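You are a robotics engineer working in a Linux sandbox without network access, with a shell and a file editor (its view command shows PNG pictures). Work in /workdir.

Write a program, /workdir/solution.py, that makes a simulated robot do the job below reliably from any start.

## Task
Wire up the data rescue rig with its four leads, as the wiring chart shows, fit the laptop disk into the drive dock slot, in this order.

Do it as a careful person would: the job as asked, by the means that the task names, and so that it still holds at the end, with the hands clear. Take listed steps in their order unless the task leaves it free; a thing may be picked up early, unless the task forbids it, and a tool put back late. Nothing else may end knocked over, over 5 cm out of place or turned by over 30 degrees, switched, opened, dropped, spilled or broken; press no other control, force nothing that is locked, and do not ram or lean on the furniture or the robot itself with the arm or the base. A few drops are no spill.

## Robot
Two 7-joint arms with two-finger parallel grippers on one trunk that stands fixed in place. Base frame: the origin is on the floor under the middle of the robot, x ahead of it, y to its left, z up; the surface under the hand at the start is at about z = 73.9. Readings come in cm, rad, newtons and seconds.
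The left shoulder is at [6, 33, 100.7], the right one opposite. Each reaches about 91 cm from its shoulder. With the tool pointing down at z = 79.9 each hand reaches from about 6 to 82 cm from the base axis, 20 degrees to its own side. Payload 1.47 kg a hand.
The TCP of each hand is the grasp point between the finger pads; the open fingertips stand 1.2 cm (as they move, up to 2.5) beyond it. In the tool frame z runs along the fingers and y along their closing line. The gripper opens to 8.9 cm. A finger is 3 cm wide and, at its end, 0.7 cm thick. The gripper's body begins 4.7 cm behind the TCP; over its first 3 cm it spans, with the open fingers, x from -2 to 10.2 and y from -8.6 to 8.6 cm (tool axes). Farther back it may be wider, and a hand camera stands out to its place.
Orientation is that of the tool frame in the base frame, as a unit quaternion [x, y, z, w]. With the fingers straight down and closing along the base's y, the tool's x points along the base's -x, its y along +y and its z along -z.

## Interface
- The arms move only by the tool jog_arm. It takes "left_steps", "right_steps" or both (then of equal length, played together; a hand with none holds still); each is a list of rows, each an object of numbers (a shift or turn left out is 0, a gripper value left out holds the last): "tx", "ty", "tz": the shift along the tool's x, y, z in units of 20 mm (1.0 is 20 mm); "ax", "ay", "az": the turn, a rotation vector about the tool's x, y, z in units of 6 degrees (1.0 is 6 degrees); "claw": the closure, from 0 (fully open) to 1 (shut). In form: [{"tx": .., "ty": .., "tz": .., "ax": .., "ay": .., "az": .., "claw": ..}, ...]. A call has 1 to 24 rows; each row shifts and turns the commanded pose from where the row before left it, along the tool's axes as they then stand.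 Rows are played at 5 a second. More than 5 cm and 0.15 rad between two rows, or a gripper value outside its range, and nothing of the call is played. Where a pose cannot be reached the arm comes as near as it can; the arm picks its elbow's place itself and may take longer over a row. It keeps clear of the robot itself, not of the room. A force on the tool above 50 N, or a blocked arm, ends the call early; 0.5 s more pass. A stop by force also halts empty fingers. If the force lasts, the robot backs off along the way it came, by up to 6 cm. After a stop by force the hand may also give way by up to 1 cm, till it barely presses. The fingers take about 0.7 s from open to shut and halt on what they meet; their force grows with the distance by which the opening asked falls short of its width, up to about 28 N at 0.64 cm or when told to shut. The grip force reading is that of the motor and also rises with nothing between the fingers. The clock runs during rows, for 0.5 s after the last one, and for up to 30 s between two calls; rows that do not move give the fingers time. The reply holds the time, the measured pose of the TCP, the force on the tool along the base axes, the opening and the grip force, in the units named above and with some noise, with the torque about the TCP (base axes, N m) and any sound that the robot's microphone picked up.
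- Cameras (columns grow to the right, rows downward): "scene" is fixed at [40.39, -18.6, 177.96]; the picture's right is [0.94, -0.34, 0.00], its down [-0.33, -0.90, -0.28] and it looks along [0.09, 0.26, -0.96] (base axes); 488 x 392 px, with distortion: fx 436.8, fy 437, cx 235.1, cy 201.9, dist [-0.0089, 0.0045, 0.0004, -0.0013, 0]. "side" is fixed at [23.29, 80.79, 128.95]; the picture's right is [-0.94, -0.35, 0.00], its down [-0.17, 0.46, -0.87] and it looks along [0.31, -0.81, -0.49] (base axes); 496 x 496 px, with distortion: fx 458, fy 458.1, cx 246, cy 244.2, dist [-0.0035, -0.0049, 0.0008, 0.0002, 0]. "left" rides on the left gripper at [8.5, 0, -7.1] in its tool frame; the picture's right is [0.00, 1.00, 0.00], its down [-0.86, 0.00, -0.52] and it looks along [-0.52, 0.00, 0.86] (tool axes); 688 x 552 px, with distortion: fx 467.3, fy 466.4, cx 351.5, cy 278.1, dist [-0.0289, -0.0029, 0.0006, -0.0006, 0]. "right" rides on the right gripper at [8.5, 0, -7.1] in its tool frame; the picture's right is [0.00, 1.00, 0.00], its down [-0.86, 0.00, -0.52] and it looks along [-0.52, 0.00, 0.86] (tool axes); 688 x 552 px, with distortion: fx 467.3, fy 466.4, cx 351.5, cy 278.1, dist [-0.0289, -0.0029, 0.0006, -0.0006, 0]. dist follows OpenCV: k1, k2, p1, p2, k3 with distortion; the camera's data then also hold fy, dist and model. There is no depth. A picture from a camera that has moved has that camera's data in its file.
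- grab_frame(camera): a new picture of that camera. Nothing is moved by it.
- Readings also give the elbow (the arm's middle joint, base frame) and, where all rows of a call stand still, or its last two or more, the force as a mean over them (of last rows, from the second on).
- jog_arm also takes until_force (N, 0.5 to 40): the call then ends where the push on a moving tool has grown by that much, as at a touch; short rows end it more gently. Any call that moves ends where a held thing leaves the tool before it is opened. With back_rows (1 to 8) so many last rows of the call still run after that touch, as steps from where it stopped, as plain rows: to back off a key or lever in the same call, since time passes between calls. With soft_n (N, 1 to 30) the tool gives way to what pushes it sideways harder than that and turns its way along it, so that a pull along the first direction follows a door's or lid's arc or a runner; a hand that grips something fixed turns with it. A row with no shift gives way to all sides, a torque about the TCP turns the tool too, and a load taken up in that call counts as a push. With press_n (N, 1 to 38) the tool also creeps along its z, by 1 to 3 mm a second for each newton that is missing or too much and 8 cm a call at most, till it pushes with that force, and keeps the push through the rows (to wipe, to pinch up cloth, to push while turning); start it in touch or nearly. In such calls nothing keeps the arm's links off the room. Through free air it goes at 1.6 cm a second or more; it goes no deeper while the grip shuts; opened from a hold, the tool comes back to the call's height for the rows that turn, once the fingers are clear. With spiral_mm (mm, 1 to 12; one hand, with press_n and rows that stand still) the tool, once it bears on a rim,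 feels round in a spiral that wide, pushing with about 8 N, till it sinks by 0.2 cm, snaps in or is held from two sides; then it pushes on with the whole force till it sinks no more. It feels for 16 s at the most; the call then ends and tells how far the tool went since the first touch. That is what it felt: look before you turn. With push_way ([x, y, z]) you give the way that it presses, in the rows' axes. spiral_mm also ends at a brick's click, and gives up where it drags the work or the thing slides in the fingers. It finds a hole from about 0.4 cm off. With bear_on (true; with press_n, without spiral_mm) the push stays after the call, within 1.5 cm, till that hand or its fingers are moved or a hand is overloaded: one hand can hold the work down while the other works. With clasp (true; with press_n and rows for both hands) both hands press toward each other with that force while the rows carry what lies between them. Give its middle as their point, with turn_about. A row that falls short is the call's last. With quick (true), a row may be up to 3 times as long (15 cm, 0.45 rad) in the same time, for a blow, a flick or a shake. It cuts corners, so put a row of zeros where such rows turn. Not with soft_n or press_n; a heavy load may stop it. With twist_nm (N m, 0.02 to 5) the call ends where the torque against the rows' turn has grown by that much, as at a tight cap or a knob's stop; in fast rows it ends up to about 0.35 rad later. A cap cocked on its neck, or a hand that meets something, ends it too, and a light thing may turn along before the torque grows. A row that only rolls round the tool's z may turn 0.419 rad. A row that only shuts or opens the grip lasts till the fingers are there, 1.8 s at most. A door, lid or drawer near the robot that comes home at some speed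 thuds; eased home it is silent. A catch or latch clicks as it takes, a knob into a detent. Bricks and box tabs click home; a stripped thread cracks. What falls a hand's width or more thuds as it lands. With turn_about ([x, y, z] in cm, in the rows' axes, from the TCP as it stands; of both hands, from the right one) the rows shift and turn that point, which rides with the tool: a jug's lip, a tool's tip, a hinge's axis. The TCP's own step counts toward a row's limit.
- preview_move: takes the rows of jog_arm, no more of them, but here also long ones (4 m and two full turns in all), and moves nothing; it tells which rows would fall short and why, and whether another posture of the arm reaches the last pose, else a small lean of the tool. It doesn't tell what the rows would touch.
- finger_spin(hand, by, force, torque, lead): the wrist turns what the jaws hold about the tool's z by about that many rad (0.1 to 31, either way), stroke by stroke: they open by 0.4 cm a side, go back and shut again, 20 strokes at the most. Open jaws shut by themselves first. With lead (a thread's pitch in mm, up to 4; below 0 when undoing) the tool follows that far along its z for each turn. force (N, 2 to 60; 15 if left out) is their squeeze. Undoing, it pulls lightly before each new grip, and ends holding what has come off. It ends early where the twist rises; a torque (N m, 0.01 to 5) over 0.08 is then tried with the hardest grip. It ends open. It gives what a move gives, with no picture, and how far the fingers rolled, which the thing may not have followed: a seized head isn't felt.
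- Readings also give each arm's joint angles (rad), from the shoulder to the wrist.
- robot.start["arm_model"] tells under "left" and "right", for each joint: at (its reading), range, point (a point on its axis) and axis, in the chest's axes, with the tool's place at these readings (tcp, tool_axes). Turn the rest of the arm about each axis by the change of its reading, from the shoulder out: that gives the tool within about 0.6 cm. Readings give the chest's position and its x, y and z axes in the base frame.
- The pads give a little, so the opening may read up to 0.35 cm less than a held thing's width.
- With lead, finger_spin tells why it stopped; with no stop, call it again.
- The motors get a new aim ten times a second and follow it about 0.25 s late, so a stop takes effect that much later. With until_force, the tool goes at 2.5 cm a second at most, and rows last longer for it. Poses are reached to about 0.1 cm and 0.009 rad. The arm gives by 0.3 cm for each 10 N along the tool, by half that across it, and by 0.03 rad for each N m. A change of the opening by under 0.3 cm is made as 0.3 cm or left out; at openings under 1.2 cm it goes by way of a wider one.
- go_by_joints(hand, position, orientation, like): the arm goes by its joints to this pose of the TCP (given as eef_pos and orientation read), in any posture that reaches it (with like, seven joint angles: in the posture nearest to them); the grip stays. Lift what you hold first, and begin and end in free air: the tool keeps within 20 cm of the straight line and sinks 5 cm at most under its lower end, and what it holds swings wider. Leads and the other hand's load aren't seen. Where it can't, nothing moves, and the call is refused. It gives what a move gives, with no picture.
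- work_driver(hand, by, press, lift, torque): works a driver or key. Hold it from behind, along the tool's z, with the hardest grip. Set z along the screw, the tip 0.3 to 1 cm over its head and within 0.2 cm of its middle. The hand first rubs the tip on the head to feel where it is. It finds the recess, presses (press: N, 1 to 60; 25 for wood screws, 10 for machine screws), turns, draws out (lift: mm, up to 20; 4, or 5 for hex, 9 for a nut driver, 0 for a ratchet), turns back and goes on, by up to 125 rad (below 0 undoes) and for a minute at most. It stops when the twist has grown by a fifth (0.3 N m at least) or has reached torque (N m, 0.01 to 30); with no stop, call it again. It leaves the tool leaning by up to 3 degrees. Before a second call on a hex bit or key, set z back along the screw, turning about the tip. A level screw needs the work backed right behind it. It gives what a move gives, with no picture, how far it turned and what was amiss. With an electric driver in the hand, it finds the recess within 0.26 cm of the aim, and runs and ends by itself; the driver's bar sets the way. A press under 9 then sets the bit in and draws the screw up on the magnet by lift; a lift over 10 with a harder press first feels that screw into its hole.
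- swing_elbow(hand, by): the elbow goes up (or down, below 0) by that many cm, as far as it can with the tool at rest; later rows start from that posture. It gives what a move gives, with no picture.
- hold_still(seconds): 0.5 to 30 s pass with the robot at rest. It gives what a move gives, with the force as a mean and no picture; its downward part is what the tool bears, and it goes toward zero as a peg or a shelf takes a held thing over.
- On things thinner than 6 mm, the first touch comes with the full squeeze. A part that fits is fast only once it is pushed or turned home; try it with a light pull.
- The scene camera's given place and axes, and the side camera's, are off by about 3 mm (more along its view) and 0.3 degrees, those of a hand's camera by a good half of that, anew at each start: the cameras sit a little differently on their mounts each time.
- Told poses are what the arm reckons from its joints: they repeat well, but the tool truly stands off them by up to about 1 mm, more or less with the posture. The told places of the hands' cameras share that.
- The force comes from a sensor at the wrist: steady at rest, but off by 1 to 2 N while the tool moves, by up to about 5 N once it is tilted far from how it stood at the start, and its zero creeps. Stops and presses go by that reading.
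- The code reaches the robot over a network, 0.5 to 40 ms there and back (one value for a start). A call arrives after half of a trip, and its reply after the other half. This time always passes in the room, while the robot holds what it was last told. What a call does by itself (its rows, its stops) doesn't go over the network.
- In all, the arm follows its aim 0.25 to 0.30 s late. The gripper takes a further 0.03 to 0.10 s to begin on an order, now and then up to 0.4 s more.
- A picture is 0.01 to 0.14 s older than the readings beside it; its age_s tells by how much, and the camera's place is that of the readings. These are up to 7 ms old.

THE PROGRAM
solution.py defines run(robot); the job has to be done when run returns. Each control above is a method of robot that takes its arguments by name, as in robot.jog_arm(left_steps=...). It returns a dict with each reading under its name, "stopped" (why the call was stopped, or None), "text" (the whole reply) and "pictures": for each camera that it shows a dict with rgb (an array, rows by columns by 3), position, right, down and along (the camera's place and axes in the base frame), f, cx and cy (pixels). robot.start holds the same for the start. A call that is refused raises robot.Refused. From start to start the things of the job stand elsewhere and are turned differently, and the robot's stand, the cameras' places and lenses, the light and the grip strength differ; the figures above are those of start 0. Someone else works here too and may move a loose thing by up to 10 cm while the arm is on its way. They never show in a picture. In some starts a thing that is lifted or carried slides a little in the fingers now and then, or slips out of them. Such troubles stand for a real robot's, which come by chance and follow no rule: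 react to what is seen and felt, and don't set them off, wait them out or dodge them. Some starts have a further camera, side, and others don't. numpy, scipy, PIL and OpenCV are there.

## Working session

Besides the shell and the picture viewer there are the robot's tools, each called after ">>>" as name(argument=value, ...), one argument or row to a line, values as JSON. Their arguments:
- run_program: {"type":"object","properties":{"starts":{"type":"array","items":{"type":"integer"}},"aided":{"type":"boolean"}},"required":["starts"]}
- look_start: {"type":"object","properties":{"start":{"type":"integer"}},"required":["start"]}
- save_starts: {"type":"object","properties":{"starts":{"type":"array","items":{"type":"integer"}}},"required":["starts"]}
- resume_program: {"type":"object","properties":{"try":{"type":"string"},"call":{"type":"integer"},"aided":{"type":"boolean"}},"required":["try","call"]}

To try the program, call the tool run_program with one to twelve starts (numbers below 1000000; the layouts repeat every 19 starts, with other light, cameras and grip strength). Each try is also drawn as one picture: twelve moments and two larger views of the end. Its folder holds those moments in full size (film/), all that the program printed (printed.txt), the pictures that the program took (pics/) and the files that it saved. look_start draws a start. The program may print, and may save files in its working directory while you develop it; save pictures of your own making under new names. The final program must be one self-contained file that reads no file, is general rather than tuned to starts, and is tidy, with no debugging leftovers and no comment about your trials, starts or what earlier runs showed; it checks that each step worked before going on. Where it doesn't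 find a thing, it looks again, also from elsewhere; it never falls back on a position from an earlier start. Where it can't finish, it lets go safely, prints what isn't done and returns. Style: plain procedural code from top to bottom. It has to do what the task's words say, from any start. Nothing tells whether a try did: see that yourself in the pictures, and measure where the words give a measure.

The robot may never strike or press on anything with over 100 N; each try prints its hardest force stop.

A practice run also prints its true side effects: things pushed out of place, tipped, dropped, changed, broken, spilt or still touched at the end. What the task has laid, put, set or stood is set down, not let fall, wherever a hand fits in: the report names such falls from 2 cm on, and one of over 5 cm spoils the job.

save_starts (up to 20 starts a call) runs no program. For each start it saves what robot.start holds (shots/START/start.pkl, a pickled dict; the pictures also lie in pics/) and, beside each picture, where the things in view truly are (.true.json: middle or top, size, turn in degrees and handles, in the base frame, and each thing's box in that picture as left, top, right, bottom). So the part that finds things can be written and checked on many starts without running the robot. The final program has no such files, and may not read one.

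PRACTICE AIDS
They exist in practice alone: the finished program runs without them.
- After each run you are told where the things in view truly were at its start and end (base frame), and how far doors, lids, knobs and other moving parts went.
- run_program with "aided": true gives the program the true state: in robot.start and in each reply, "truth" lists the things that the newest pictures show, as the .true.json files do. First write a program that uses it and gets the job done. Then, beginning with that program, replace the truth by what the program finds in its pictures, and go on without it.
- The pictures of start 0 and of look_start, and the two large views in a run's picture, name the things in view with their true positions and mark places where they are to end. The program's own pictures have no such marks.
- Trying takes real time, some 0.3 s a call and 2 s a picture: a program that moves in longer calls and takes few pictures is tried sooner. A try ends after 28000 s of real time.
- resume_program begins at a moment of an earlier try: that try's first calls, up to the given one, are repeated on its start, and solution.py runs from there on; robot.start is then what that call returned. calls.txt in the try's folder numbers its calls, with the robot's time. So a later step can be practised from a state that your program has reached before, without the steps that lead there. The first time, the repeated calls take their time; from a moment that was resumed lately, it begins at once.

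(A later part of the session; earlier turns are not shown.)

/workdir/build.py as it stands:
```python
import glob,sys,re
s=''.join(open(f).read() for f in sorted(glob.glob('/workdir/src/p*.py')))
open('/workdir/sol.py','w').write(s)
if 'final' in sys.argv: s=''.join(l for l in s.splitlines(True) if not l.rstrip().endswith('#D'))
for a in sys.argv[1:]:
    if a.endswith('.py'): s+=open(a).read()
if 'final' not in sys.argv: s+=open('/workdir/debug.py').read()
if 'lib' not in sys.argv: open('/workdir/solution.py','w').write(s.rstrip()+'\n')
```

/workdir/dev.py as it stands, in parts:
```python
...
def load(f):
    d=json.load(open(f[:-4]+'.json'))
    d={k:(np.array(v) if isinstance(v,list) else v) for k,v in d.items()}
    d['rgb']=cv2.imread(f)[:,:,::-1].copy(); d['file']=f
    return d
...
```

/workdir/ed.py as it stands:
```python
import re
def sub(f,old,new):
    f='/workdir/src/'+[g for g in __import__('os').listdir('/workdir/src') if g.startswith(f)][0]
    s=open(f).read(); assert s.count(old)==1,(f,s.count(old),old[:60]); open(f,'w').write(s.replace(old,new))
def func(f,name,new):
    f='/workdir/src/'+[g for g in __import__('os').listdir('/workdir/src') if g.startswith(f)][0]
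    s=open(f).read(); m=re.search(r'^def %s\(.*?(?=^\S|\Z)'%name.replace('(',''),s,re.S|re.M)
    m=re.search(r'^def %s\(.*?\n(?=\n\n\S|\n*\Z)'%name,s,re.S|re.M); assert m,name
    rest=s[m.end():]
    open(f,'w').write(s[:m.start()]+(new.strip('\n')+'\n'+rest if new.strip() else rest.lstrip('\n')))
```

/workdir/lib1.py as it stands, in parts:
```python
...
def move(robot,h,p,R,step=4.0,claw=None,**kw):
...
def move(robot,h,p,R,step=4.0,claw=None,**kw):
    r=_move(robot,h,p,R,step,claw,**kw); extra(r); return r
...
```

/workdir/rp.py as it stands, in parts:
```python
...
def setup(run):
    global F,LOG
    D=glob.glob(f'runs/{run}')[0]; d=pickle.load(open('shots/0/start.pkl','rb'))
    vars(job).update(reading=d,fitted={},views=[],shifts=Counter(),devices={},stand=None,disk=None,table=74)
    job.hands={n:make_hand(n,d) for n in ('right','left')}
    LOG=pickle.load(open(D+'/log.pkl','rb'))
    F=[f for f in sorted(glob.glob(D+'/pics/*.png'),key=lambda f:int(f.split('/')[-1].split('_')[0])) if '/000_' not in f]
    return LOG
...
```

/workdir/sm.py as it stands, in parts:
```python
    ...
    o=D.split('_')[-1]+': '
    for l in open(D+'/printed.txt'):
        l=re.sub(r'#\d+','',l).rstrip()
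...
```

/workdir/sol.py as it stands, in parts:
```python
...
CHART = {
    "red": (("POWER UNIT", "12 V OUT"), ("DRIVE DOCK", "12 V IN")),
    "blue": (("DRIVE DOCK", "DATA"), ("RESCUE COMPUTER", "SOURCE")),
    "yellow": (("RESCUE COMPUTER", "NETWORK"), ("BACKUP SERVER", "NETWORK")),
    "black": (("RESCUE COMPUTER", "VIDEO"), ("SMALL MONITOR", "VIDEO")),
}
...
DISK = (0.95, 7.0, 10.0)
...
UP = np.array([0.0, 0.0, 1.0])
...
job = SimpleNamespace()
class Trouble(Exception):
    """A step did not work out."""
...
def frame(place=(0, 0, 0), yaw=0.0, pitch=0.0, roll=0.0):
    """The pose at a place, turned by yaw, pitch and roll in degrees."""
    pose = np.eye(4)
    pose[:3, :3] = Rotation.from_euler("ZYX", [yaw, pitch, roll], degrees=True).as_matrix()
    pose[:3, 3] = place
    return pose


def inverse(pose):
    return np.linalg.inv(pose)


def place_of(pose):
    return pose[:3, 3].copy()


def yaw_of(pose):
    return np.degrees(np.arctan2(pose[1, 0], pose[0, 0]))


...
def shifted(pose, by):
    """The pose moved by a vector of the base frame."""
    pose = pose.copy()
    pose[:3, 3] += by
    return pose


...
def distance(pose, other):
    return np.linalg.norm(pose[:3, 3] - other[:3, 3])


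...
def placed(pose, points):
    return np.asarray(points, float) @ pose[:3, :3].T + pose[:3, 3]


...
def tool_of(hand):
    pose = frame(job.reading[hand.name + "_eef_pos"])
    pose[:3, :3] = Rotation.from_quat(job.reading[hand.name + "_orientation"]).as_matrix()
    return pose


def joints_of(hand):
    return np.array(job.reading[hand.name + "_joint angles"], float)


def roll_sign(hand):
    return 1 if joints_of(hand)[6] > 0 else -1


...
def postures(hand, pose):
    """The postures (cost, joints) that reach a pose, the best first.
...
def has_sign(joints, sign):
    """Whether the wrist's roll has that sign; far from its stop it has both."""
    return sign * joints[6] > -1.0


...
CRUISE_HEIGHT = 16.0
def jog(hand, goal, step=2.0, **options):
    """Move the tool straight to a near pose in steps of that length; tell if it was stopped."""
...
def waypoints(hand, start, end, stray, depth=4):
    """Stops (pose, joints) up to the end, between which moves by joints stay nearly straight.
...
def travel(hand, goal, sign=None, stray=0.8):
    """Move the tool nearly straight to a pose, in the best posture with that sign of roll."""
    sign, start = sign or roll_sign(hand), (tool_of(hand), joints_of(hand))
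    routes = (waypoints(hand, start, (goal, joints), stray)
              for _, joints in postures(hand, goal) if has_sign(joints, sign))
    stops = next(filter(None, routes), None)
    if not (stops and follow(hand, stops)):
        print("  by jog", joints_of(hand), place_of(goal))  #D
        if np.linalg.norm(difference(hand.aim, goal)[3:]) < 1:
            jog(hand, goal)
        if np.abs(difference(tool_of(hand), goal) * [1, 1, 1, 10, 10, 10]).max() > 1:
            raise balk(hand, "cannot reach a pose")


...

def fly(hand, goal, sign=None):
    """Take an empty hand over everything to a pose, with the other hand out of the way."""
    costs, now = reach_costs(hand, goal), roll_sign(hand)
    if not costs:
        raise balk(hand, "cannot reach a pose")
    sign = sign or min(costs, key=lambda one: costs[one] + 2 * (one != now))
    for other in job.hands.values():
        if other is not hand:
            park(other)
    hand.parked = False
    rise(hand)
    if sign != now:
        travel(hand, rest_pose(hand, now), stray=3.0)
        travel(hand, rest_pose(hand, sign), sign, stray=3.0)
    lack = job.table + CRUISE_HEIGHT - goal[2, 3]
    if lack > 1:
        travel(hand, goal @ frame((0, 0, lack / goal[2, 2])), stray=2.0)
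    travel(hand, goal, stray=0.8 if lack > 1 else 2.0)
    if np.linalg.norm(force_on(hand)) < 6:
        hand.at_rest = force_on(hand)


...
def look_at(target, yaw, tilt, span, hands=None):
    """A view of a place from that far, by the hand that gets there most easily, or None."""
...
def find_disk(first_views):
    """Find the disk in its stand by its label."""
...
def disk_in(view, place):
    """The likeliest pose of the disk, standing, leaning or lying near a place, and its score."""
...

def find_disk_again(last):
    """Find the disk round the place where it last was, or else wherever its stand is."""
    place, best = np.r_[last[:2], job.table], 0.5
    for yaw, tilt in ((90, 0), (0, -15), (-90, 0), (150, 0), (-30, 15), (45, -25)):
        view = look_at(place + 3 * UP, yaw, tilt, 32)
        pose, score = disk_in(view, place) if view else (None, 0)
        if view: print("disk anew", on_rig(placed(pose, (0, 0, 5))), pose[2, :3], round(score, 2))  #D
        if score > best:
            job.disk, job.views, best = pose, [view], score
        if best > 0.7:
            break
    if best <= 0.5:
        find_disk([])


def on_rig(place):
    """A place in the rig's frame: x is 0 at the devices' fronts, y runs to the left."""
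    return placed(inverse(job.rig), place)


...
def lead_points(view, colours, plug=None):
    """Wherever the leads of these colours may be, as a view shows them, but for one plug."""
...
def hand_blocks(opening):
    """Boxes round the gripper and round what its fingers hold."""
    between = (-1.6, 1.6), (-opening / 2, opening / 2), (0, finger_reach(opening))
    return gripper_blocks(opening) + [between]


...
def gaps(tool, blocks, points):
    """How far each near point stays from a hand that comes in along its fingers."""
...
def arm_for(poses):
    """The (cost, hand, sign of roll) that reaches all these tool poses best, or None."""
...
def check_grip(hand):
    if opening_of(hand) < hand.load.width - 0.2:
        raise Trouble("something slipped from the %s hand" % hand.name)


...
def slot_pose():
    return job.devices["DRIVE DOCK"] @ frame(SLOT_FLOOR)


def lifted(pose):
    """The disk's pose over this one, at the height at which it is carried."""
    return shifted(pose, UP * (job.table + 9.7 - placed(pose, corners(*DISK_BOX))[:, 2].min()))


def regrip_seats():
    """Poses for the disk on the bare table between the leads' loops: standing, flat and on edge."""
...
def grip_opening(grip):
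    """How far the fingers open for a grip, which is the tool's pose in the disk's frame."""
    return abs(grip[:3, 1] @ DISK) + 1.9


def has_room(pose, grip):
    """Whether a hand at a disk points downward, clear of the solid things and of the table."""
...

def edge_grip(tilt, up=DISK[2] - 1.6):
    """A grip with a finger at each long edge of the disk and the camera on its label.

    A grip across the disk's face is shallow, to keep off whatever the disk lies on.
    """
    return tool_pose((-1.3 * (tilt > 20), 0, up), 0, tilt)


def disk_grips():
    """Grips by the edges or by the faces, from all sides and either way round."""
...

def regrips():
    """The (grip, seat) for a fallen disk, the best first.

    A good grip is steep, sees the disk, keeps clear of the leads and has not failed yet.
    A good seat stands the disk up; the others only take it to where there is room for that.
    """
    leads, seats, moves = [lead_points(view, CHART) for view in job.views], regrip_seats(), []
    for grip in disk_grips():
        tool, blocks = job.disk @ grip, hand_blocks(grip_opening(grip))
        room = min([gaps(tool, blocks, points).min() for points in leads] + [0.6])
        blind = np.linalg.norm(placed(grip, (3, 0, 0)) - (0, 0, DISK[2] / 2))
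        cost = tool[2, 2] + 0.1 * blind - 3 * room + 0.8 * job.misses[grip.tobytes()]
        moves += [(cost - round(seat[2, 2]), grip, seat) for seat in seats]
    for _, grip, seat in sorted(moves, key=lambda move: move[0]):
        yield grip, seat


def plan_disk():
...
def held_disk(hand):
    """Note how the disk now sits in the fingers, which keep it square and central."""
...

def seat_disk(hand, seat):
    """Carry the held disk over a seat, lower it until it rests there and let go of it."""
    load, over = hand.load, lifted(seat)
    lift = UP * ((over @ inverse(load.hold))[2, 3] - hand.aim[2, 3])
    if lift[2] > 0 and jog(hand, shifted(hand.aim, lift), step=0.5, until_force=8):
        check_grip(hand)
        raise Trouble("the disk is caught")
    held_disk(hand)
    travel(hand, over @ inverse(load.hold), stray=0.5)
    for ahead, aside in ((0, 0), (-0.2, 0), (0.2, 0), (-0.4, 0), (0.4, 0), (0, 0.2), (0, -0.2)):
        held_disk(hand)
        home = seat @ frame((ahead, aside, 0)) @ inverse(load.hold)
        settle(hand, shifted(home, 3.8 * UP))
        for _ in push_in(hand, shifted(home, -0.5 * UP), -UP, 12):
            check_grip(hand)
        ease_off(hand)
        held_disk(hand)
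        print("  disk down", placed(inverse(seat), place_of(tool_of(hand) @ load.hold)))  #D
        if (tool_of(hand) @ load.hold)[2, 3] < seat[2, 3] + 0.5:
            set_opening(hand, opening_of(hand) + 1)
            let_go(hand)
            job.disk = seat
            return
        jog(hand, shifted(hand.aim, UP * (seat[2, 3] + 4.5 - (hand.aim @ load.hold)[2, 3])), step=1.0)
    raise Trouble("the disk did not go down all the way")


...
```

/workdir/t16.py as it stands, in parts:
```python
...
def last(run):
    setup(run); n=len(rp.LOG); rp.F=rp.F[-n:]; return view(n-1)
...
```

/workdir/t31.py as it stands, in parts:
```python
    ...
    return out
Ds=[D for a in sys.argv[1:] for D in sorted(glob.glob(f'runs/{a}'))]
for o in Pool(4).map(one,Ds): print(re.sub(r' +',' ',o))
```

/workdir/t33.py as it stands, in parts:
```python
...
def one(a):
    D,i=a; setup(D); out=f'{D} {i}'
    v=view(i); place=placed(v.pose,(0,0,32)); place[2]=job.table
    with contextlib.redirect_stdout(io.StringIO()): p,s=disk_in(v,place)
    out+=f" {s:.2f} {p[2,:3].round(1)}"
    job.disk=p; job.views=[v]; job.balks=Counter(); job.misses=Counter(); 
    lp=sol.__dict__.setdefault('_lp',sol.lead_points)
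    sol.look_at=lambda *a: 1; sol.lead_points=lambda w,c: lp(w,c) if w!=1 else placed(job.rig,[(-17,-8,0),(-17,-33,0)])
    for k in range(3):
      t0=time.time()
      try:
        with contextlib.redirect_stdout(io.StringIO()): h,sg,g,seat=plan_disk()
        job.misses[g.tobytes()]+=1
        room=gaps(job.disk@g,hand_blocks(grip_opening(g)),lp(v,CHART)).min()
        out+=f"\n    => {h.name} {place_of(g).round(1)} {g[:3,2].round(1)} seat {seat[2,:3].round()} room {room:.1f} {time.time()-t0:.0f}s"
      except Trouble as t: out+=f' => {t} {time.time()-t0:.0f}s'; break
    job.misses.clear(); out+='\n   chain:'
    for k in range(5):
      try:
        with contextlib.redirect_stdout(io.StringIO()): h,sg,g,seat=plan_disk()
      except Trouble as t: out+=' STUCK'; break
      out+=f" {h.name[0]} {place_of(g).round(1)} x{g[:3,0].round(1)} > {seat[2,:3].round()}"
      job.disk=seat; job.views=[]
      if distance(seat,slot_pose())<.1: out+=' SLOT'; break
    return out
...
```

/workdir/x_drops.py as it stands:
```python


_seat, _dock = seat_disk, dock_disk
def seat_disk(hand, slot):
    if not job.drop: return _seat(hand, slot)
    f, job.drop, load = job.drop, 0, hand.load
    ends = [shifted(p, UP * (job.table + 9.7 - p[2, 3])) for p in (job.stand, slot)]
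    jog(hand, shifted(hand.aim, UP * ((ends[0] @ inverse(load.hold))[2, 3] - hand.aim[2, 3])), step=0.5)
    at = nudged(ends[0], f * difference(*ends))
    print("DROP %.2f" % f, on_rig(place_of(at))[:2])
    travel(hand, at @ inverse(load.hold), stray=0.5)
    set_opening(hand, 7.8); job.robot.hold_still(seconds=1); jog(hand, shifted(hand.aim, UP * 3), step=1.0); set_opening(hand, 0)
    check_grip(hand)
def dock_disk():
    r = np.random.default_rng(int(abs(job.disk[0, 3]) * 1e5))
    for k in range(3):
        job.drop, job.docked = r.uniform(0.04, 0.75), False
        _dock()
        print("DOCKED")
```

View /workdir/v/a.png

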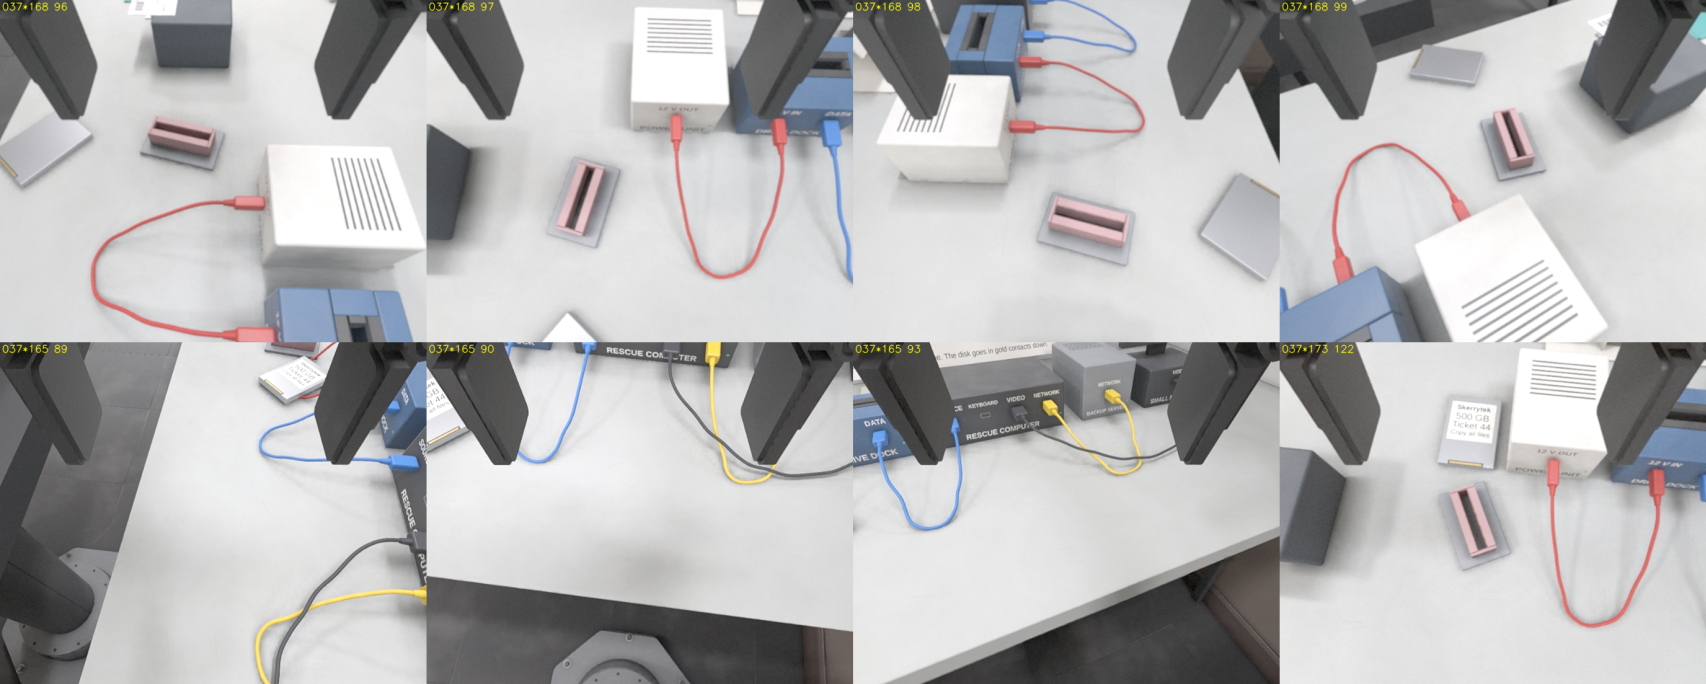

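```bash
cd /workdir && python - <<'E'
from ed import *
sub('p3','''    """Move the tool nearly straight to a pose, in the best posture with that sign of roll."""
    sign, start = sign or roll_sign(hand), (tool_of(hand), joints_of(hand))
    routes = (waypoints(hand, start, (goal, joints), stray)
              for _, joints in postures(hand, goal) if has_sign(joints, sign))
''','''    """Move the tool nearly straight to a pose, with that sign of roll or else the present one."""
    start = tool_of(hand), joints_of(hand)
    signs = [sign] if sign else [one for one in (-1, 1) if has_sign(start[1], one)]
    routes = (waypoints(hand, start, (goal, joints), stray) for _, joints in postures(hand, goal)
              if any(has_sign(joints, one) for one in signs))
''')
sub('p3','''    lack = job.table + CRUISE_HEIGHT - goal[2, 3]
    if lack > 1:
        travel(hand, goal @ frame((0, 0, lack / goal[2, 2])), stray=2.0)
    travel(hand, goal, stray=0.8 if lack > 1 else 2.0)
''','''    travel(hand, entry_pose(goal), sign, stray=2.0)
    if distance(entry_pose(goal), goal):
        travel(hand, goal, sign)
''')
sub('p3','''def fly(hand, goal, sign=None):''','''def entry_pose(goal):
    """The pose above everything on the table from which a hand comes down along its fingers."""
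    lack = job.table + CRUISE_HEIGHT - goal[2, 3]
    return goal @ frame((0, 0, lack / goal[2, 2])) if lack > 1 else goal


def fly(hand, goal, sign=None):''')
func('p7','plan_disk','''def arm_for_disk(pose, grip, seat):
    """The (cost, hand, sign of roll) that take the disk from a pose to a seat, or None."""
    if not (has_room(pose, grip) and has_room(seat, grip)):
        return None
    tools = [one @ grip for one in (pose, seat, lifted(pose), lifted(seat))]
    return arm_for(tools + [entry_pose(tools[0])])


def plan_disk():
    """The (hand, sign, grip, seat) that take the disk to the slot or, failing that, nearer."""
    direct = [] if job.misses[TOP_GRIP.tobytes()] % 4 == 3 else [(TOP_GRIP, slot_pose())]
    for grip, seat in chain(direct, regrips()):
        arm = arm_for_disk(job.disk, grip, seat)
        if arm:
            print("  disk plan", arm[1].name, arm[2], place_of(grip), grip[:3, 2], on_rig(place_of(seat)), round(yaw_of(seat)))  #D
            return arm[1], arm[2], grip, seat
    raise Trouble("no hand can get at the disk")
''')
sub('p7','TOP_GRIP.tobytes()','edge_grip().tobytes()')
sub('p7','[(TOP_GRIP, slot_pose())]','[(edge_grip(), slot_pose())]')
sub('p7','def edge_grip(tilt, up=','def edge_grip(tilt=20, up=')
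func('p7','regrips','''def regrips():
    """The (grip, seat) for a fallen disk, the best first.

    A good grip is steep, sees the disk, keeps clear of the leads and has not failed yet.
    From a good seat the disk can go to the slot; the others only give more room for a grip.
    """
    leads, seats, moves = [lead_points(view, CHART) for view in job.views], regrip_seats(), []
    arms = [arm_for_disk(seat, edge_grip(), slot_pose()) for seat in seats]
    for grip in disk_grips():
        tool, blocks = job.disk @ grip, hand_blocks(grip_opening(grip))
        room = min([gaps(tool, blocks, points).min() for points in leads] + [0.6])
        blind = np.linalg.norm(placed(grip, (3, 0, 0)) - (0, 0, DISK[2] / 2))
        cost = tool[2, 2] + 0.1 * blind - 3 * room + 0.8 * job.misses[grip.tobytes()]
        moves += [(cost + (arm[0] / 20 if arm else 1.2), grip, seat) for seat, arm in zip(seats, arms)]
    for _, grip, seat in sorted(moves, key=lambda move: move[0]):
        yield grip, seat
''')
sub('p7','''    lift = UP * ((over @ inverse(load.hold))[2, 3] - hand.aim[2, 3])
    if lift[2] > 0 and jog(hand, shifted(hand.aim, lift), step=0.5, until_force=8):
        check_grip(hand)
        raise Trouble("the disk is caught")
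    held_disk(hand)
''','''    way = place_of(over @ inverse(load.hold)) - place_of(hand.aim)
    draw_out(hand, UP * max(way[2], 0.1))
    if job.disk[2, 2] < 0.9:
        draw_out(hand, way * (0.5, 0.5, 0))
    held_disk(hand)
''')
sub('p7','''def seat_disk(hand, seat):''','''def draw_out(hand, way):
    """Move the held disk slowly by a vector, and stop if it catches on anything."""
    if jog(hand, shifted(hand.aim, way), step=0.5, until_force=8):
        check_grip(hand)
        raise Trouble("the disk is caught")


def seat_disk(hand, seat):''')
func('p4','find_disk_again','''def find_disk_again(last):
    """Find the disk round the place where it last was, or wherever else it may have got to."""
    others = placed(job.rig, [(-20, 22, 0), (-12, 4, 0), (0, 28, 0), (-17, -18, 0)])
    for place in (np.r_[last[:2], job.table], *others):
        best = 0.5
        for yaw, tilt in ((90, 0), (0, -15), (-90, 0), (150, 0), (-30, 15), (45, -25)):
            view = look_at(place + 3 * UP, yaw, tilt, 32)
            pose, score = disk_in(view, place) if view else (None, 0)
            if view: print("disk anew", on_rig(placed(pose, (0, 0, 5))), pose[2, :3], round(score, 2))  #D
            if score > best:
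                job.disk, job.views, best = pose, [view], score
            if best > 0.7:
                break
        if best > 0.5:
            return
    find_disk([])
''')
E
python build.py lib; cat > t34.py <<'E'
from rp import *
import time,io,contextlib
from multiprocessing import Pool
cv2.setNumThreads(1)
def one(D):
    L=setup(D[5:]); t=open(D+'/printed.txt').read()
    m=re.search(r'#(\d+)[^#\n]*disk plan (\w+) (\S+)',t)
    if not m: return D+' none'
    v=view(int(m[1])); job.balks=Counter(); job.misses=Counter(); out=D[-7:]+f' was {m[2]} {m[3]}'
    base=job.disk; g=edge_grip(); r=np.random.default_rng(0)
    a=arm_for_disk(base,g,slot_pose()); out+=f' now {a and (round(a[0],1),a[1].name,a[2])} moved:'
    for k in range(12):
        d=r.uniform(-7,7,3)*[1,1,0]; job.disk=job.stand=shifted(base,d)
        x,y,_=on_rig(place_of(job.disk))
        if x>-7 and y<23: continue
        a=arm_for_disk(job.disk,g,slot_pose()); out+=' '+(a[1].name[0] if a else f'X({x:.0f},{y:.0f},{yaw_of(base):.0f})')
    return out
Ds=[D for a in sys.argv[1:] for D in sorted(glob.glob(f'runs/{a}'))]
for o in Pool(4).map(one,Ds): print(o)
E
python t34.py '033*' '034*'; python t33.py | grep -E "^036|chain"
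```

```text
tart114 was left -1 now (0.8, 'left', -1) moved: l l l l l l l l l l l l
tart115 was left -1 now (0.7, 'left', -1) moved: l l l l l l l l l l
tart116 was left -1 now (0.7, 'left', -1) moved: l l l l l l l
tart117 was left -1 now (0.8, 'left', -1) moved: l l l l l l l l l l l
tart118 was left -1 now (0.7, 'left', -1) moved: l l l l l l l l l l l l
tart119 was left -1 now (0.7, 'left', -1) moved: l l l l l l l l l l l l
tart120 was left -1 now (0.9, 'left', -1) moved: l l l l l l l l l l l l
tart121 was left -1 now (0.7, 'left', -1) moved: l l l l l l l l l l l l
tart122 was left -1 now (0.7, 'left', -1) moved: l l l l l l l l l l l l
tart123 was left -1 now (0.8, 'left', -1) moved: l l l l l l l l l l l l
tart124 was left -1 now (0.8, 'left', -1) moved: l l l l l l l l l l l l
tart125 was left -1 now (0.8, 'left', -1) moved: l l l l l l l l
tart126 was left -1 now (0.7, 'left', -1) moved: l l l l l l l l l l l
tart127 was left -1 now (1.0, 'left', -1) moved: l l l l l l l l l l
tart128 was left -1 now (0.8, 'left', -1) moved: l l l l l l l l l l l l
tart129 was left -1 now (0.8, 'left', -1) moved: l l l l l l l l l l
tart130 was left -1 now (0.8, 'left', -1) moved: l l l l l l l l l
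tart131 was left -1 now (0.7, 'left', -1) moved: l l l l l l l l l l l l
tart132 was left -1 now (0.8, 'left', -1) moved: l l l l l l l l l l l l
tart133 was left -1 now (0.8, 'left', -1) moved: l l l l l l l l l l l l
tart134 was left -1 now (0.7, 'left', -1) moved: l l l l l l l l l l
tart135 was left -1 now (0.7, 'left', -1) moved: l l l l l l l
tart136 was left -1 now (0.8, 'left', -1) moved: l l l l l l l l l l l
tart137 was left -1 now (0.7, 'left', -1) moved: l l l l l l l l l l l l
036*150 120 0.72 [0.8 0.6 0. ] => no hand can get at the disk 3s
 chain: STUCK
036*159 112 0.92 [-0. 1. 0.]
 chain: l [0. 2.2 6.5] x[-0. -0. -1.] > [-0. 1. 0.] r [0. 2.2 8.7] x[ 0. 0.7 -0.7] > [0. 0. 1.] l [-0. 0. 8.4] x[-0.9 0. -0.3] > [0. 0. 1.] SLOT
036*161 135 0.84 [0. 1. 0.]
 chain: l [0. 2.2 3.5] x[0. 0. 1.] > [-0. 1. 0.] r [0. 2.2 8.7] x[ 0. 0.7 -0.7] > [0. 0. 1.] l [-0. 0. 8.4] x[-0.9 0. -0.3] > [0. 0. 1.] SLOT
036*154 114 0.60 [ 0.7 -0. 0.7]
 chain: l [ 1.3 -0. 5.5] x[ 0.3 -0. -0.9] > [1. 0. 0.] r [ 1.3 -0. 8.4] x[ 0.6 -0. -0.8] > [0. 0. 1.] l [-0. 0. 8.4] x[-0.9 0. -0.3] > [0. 0. 1.] SLOT
036*152 118 0.70 [ 1. 0. -0.]
 chain: l [ 1.3 -0. 1.8] x[ 0. -0. 1.] > [1. 0. 0.] l [ 1.3 -0. 8.4] x[ 0.6 -0. -0.8] > [0. 0. 1.] l [-0. 0. 8.4] x[-0.9 0. -0.3] > [0. 0. 1.] SLOT
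036*153 130 0.73 [ 1. 0.1 -0. ]
 chain: l [ 1.3 -0. 8.4] x[ 0.6 -0. -0.8] > [0. 0. 1.] r [-0. 0. 8.4] x[-0.9 0. -0.3] > [0. 0. 1.] SLOT
036*155 171 0.70 [ 1. -0.1 -0.1]
 chain: l [ 1.3 -0. 8.4] x[ 0.6 -0. -0.8] > [0. 0. 1.] l [-0. 0. 8.4] x[-0.9 0. -0.3] > [0. 0. 1.] SLOT
036*156 142 0.95 [-1. -0.1 -0.1]
 chain: l [-1.3 0. 8.4] x[-0.6 0. -0.8] > [0. 0. 1.] r [-0. 0. 8.4] x[-0.9 0. -0.3] > [0. 0. 1.] SLOT
036*160 171 0.96 [-0.9 -0.4 -0.1]
 chain: l [-1.3 0. 8.4] x[ 0.1 0. -1. ] > [-1. 0. 0.] l [-1.3 0. 8.4] x[-0.6 0. -0.8] > [0. 0. 1.] l [-0. 0. 8.4] x[-0.9 0. -0.3] > [0. 0. 1.] SLOT
```

```bash
cd /workdir && python - <<'E'
from ed import *
sub('p7','''    direct = [] if job.misses[edge_grip().tobytes()] % 4 == 3 else [(edge_grip(), slot_pose())]
    for grip, seat in chain(direct, regrips()):
''','''    direct = [(edge_grip(), slot_pose())]
    for grip, seat in chain(direct * (job.misses[edge_grip().tobytes()] < 3), regrips(), direct):
''')
sub('p7','''    From a good seat the disk can go to the slot; the others only give more room for a grip.
''','''    A good seat stands the disk up for the slot; the others only give more room for a grip.
''')
sub('p7','''        moves += [(cost + (arm[0] / 20 if arm else 1.2), grip, seat) for seat, arm in zip(seats, arms)]
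''','''        moves += [(cost - 0.7 * round(seat[2, 2]) + (arm[0] / 20 if arm else 0.5), grip, seat)
                  for seat, arm in zip(seats, arms)]
''')
E
python build.py x_drops.py; python t33.py | grep -cE "SLOT"
```

```text
8
```

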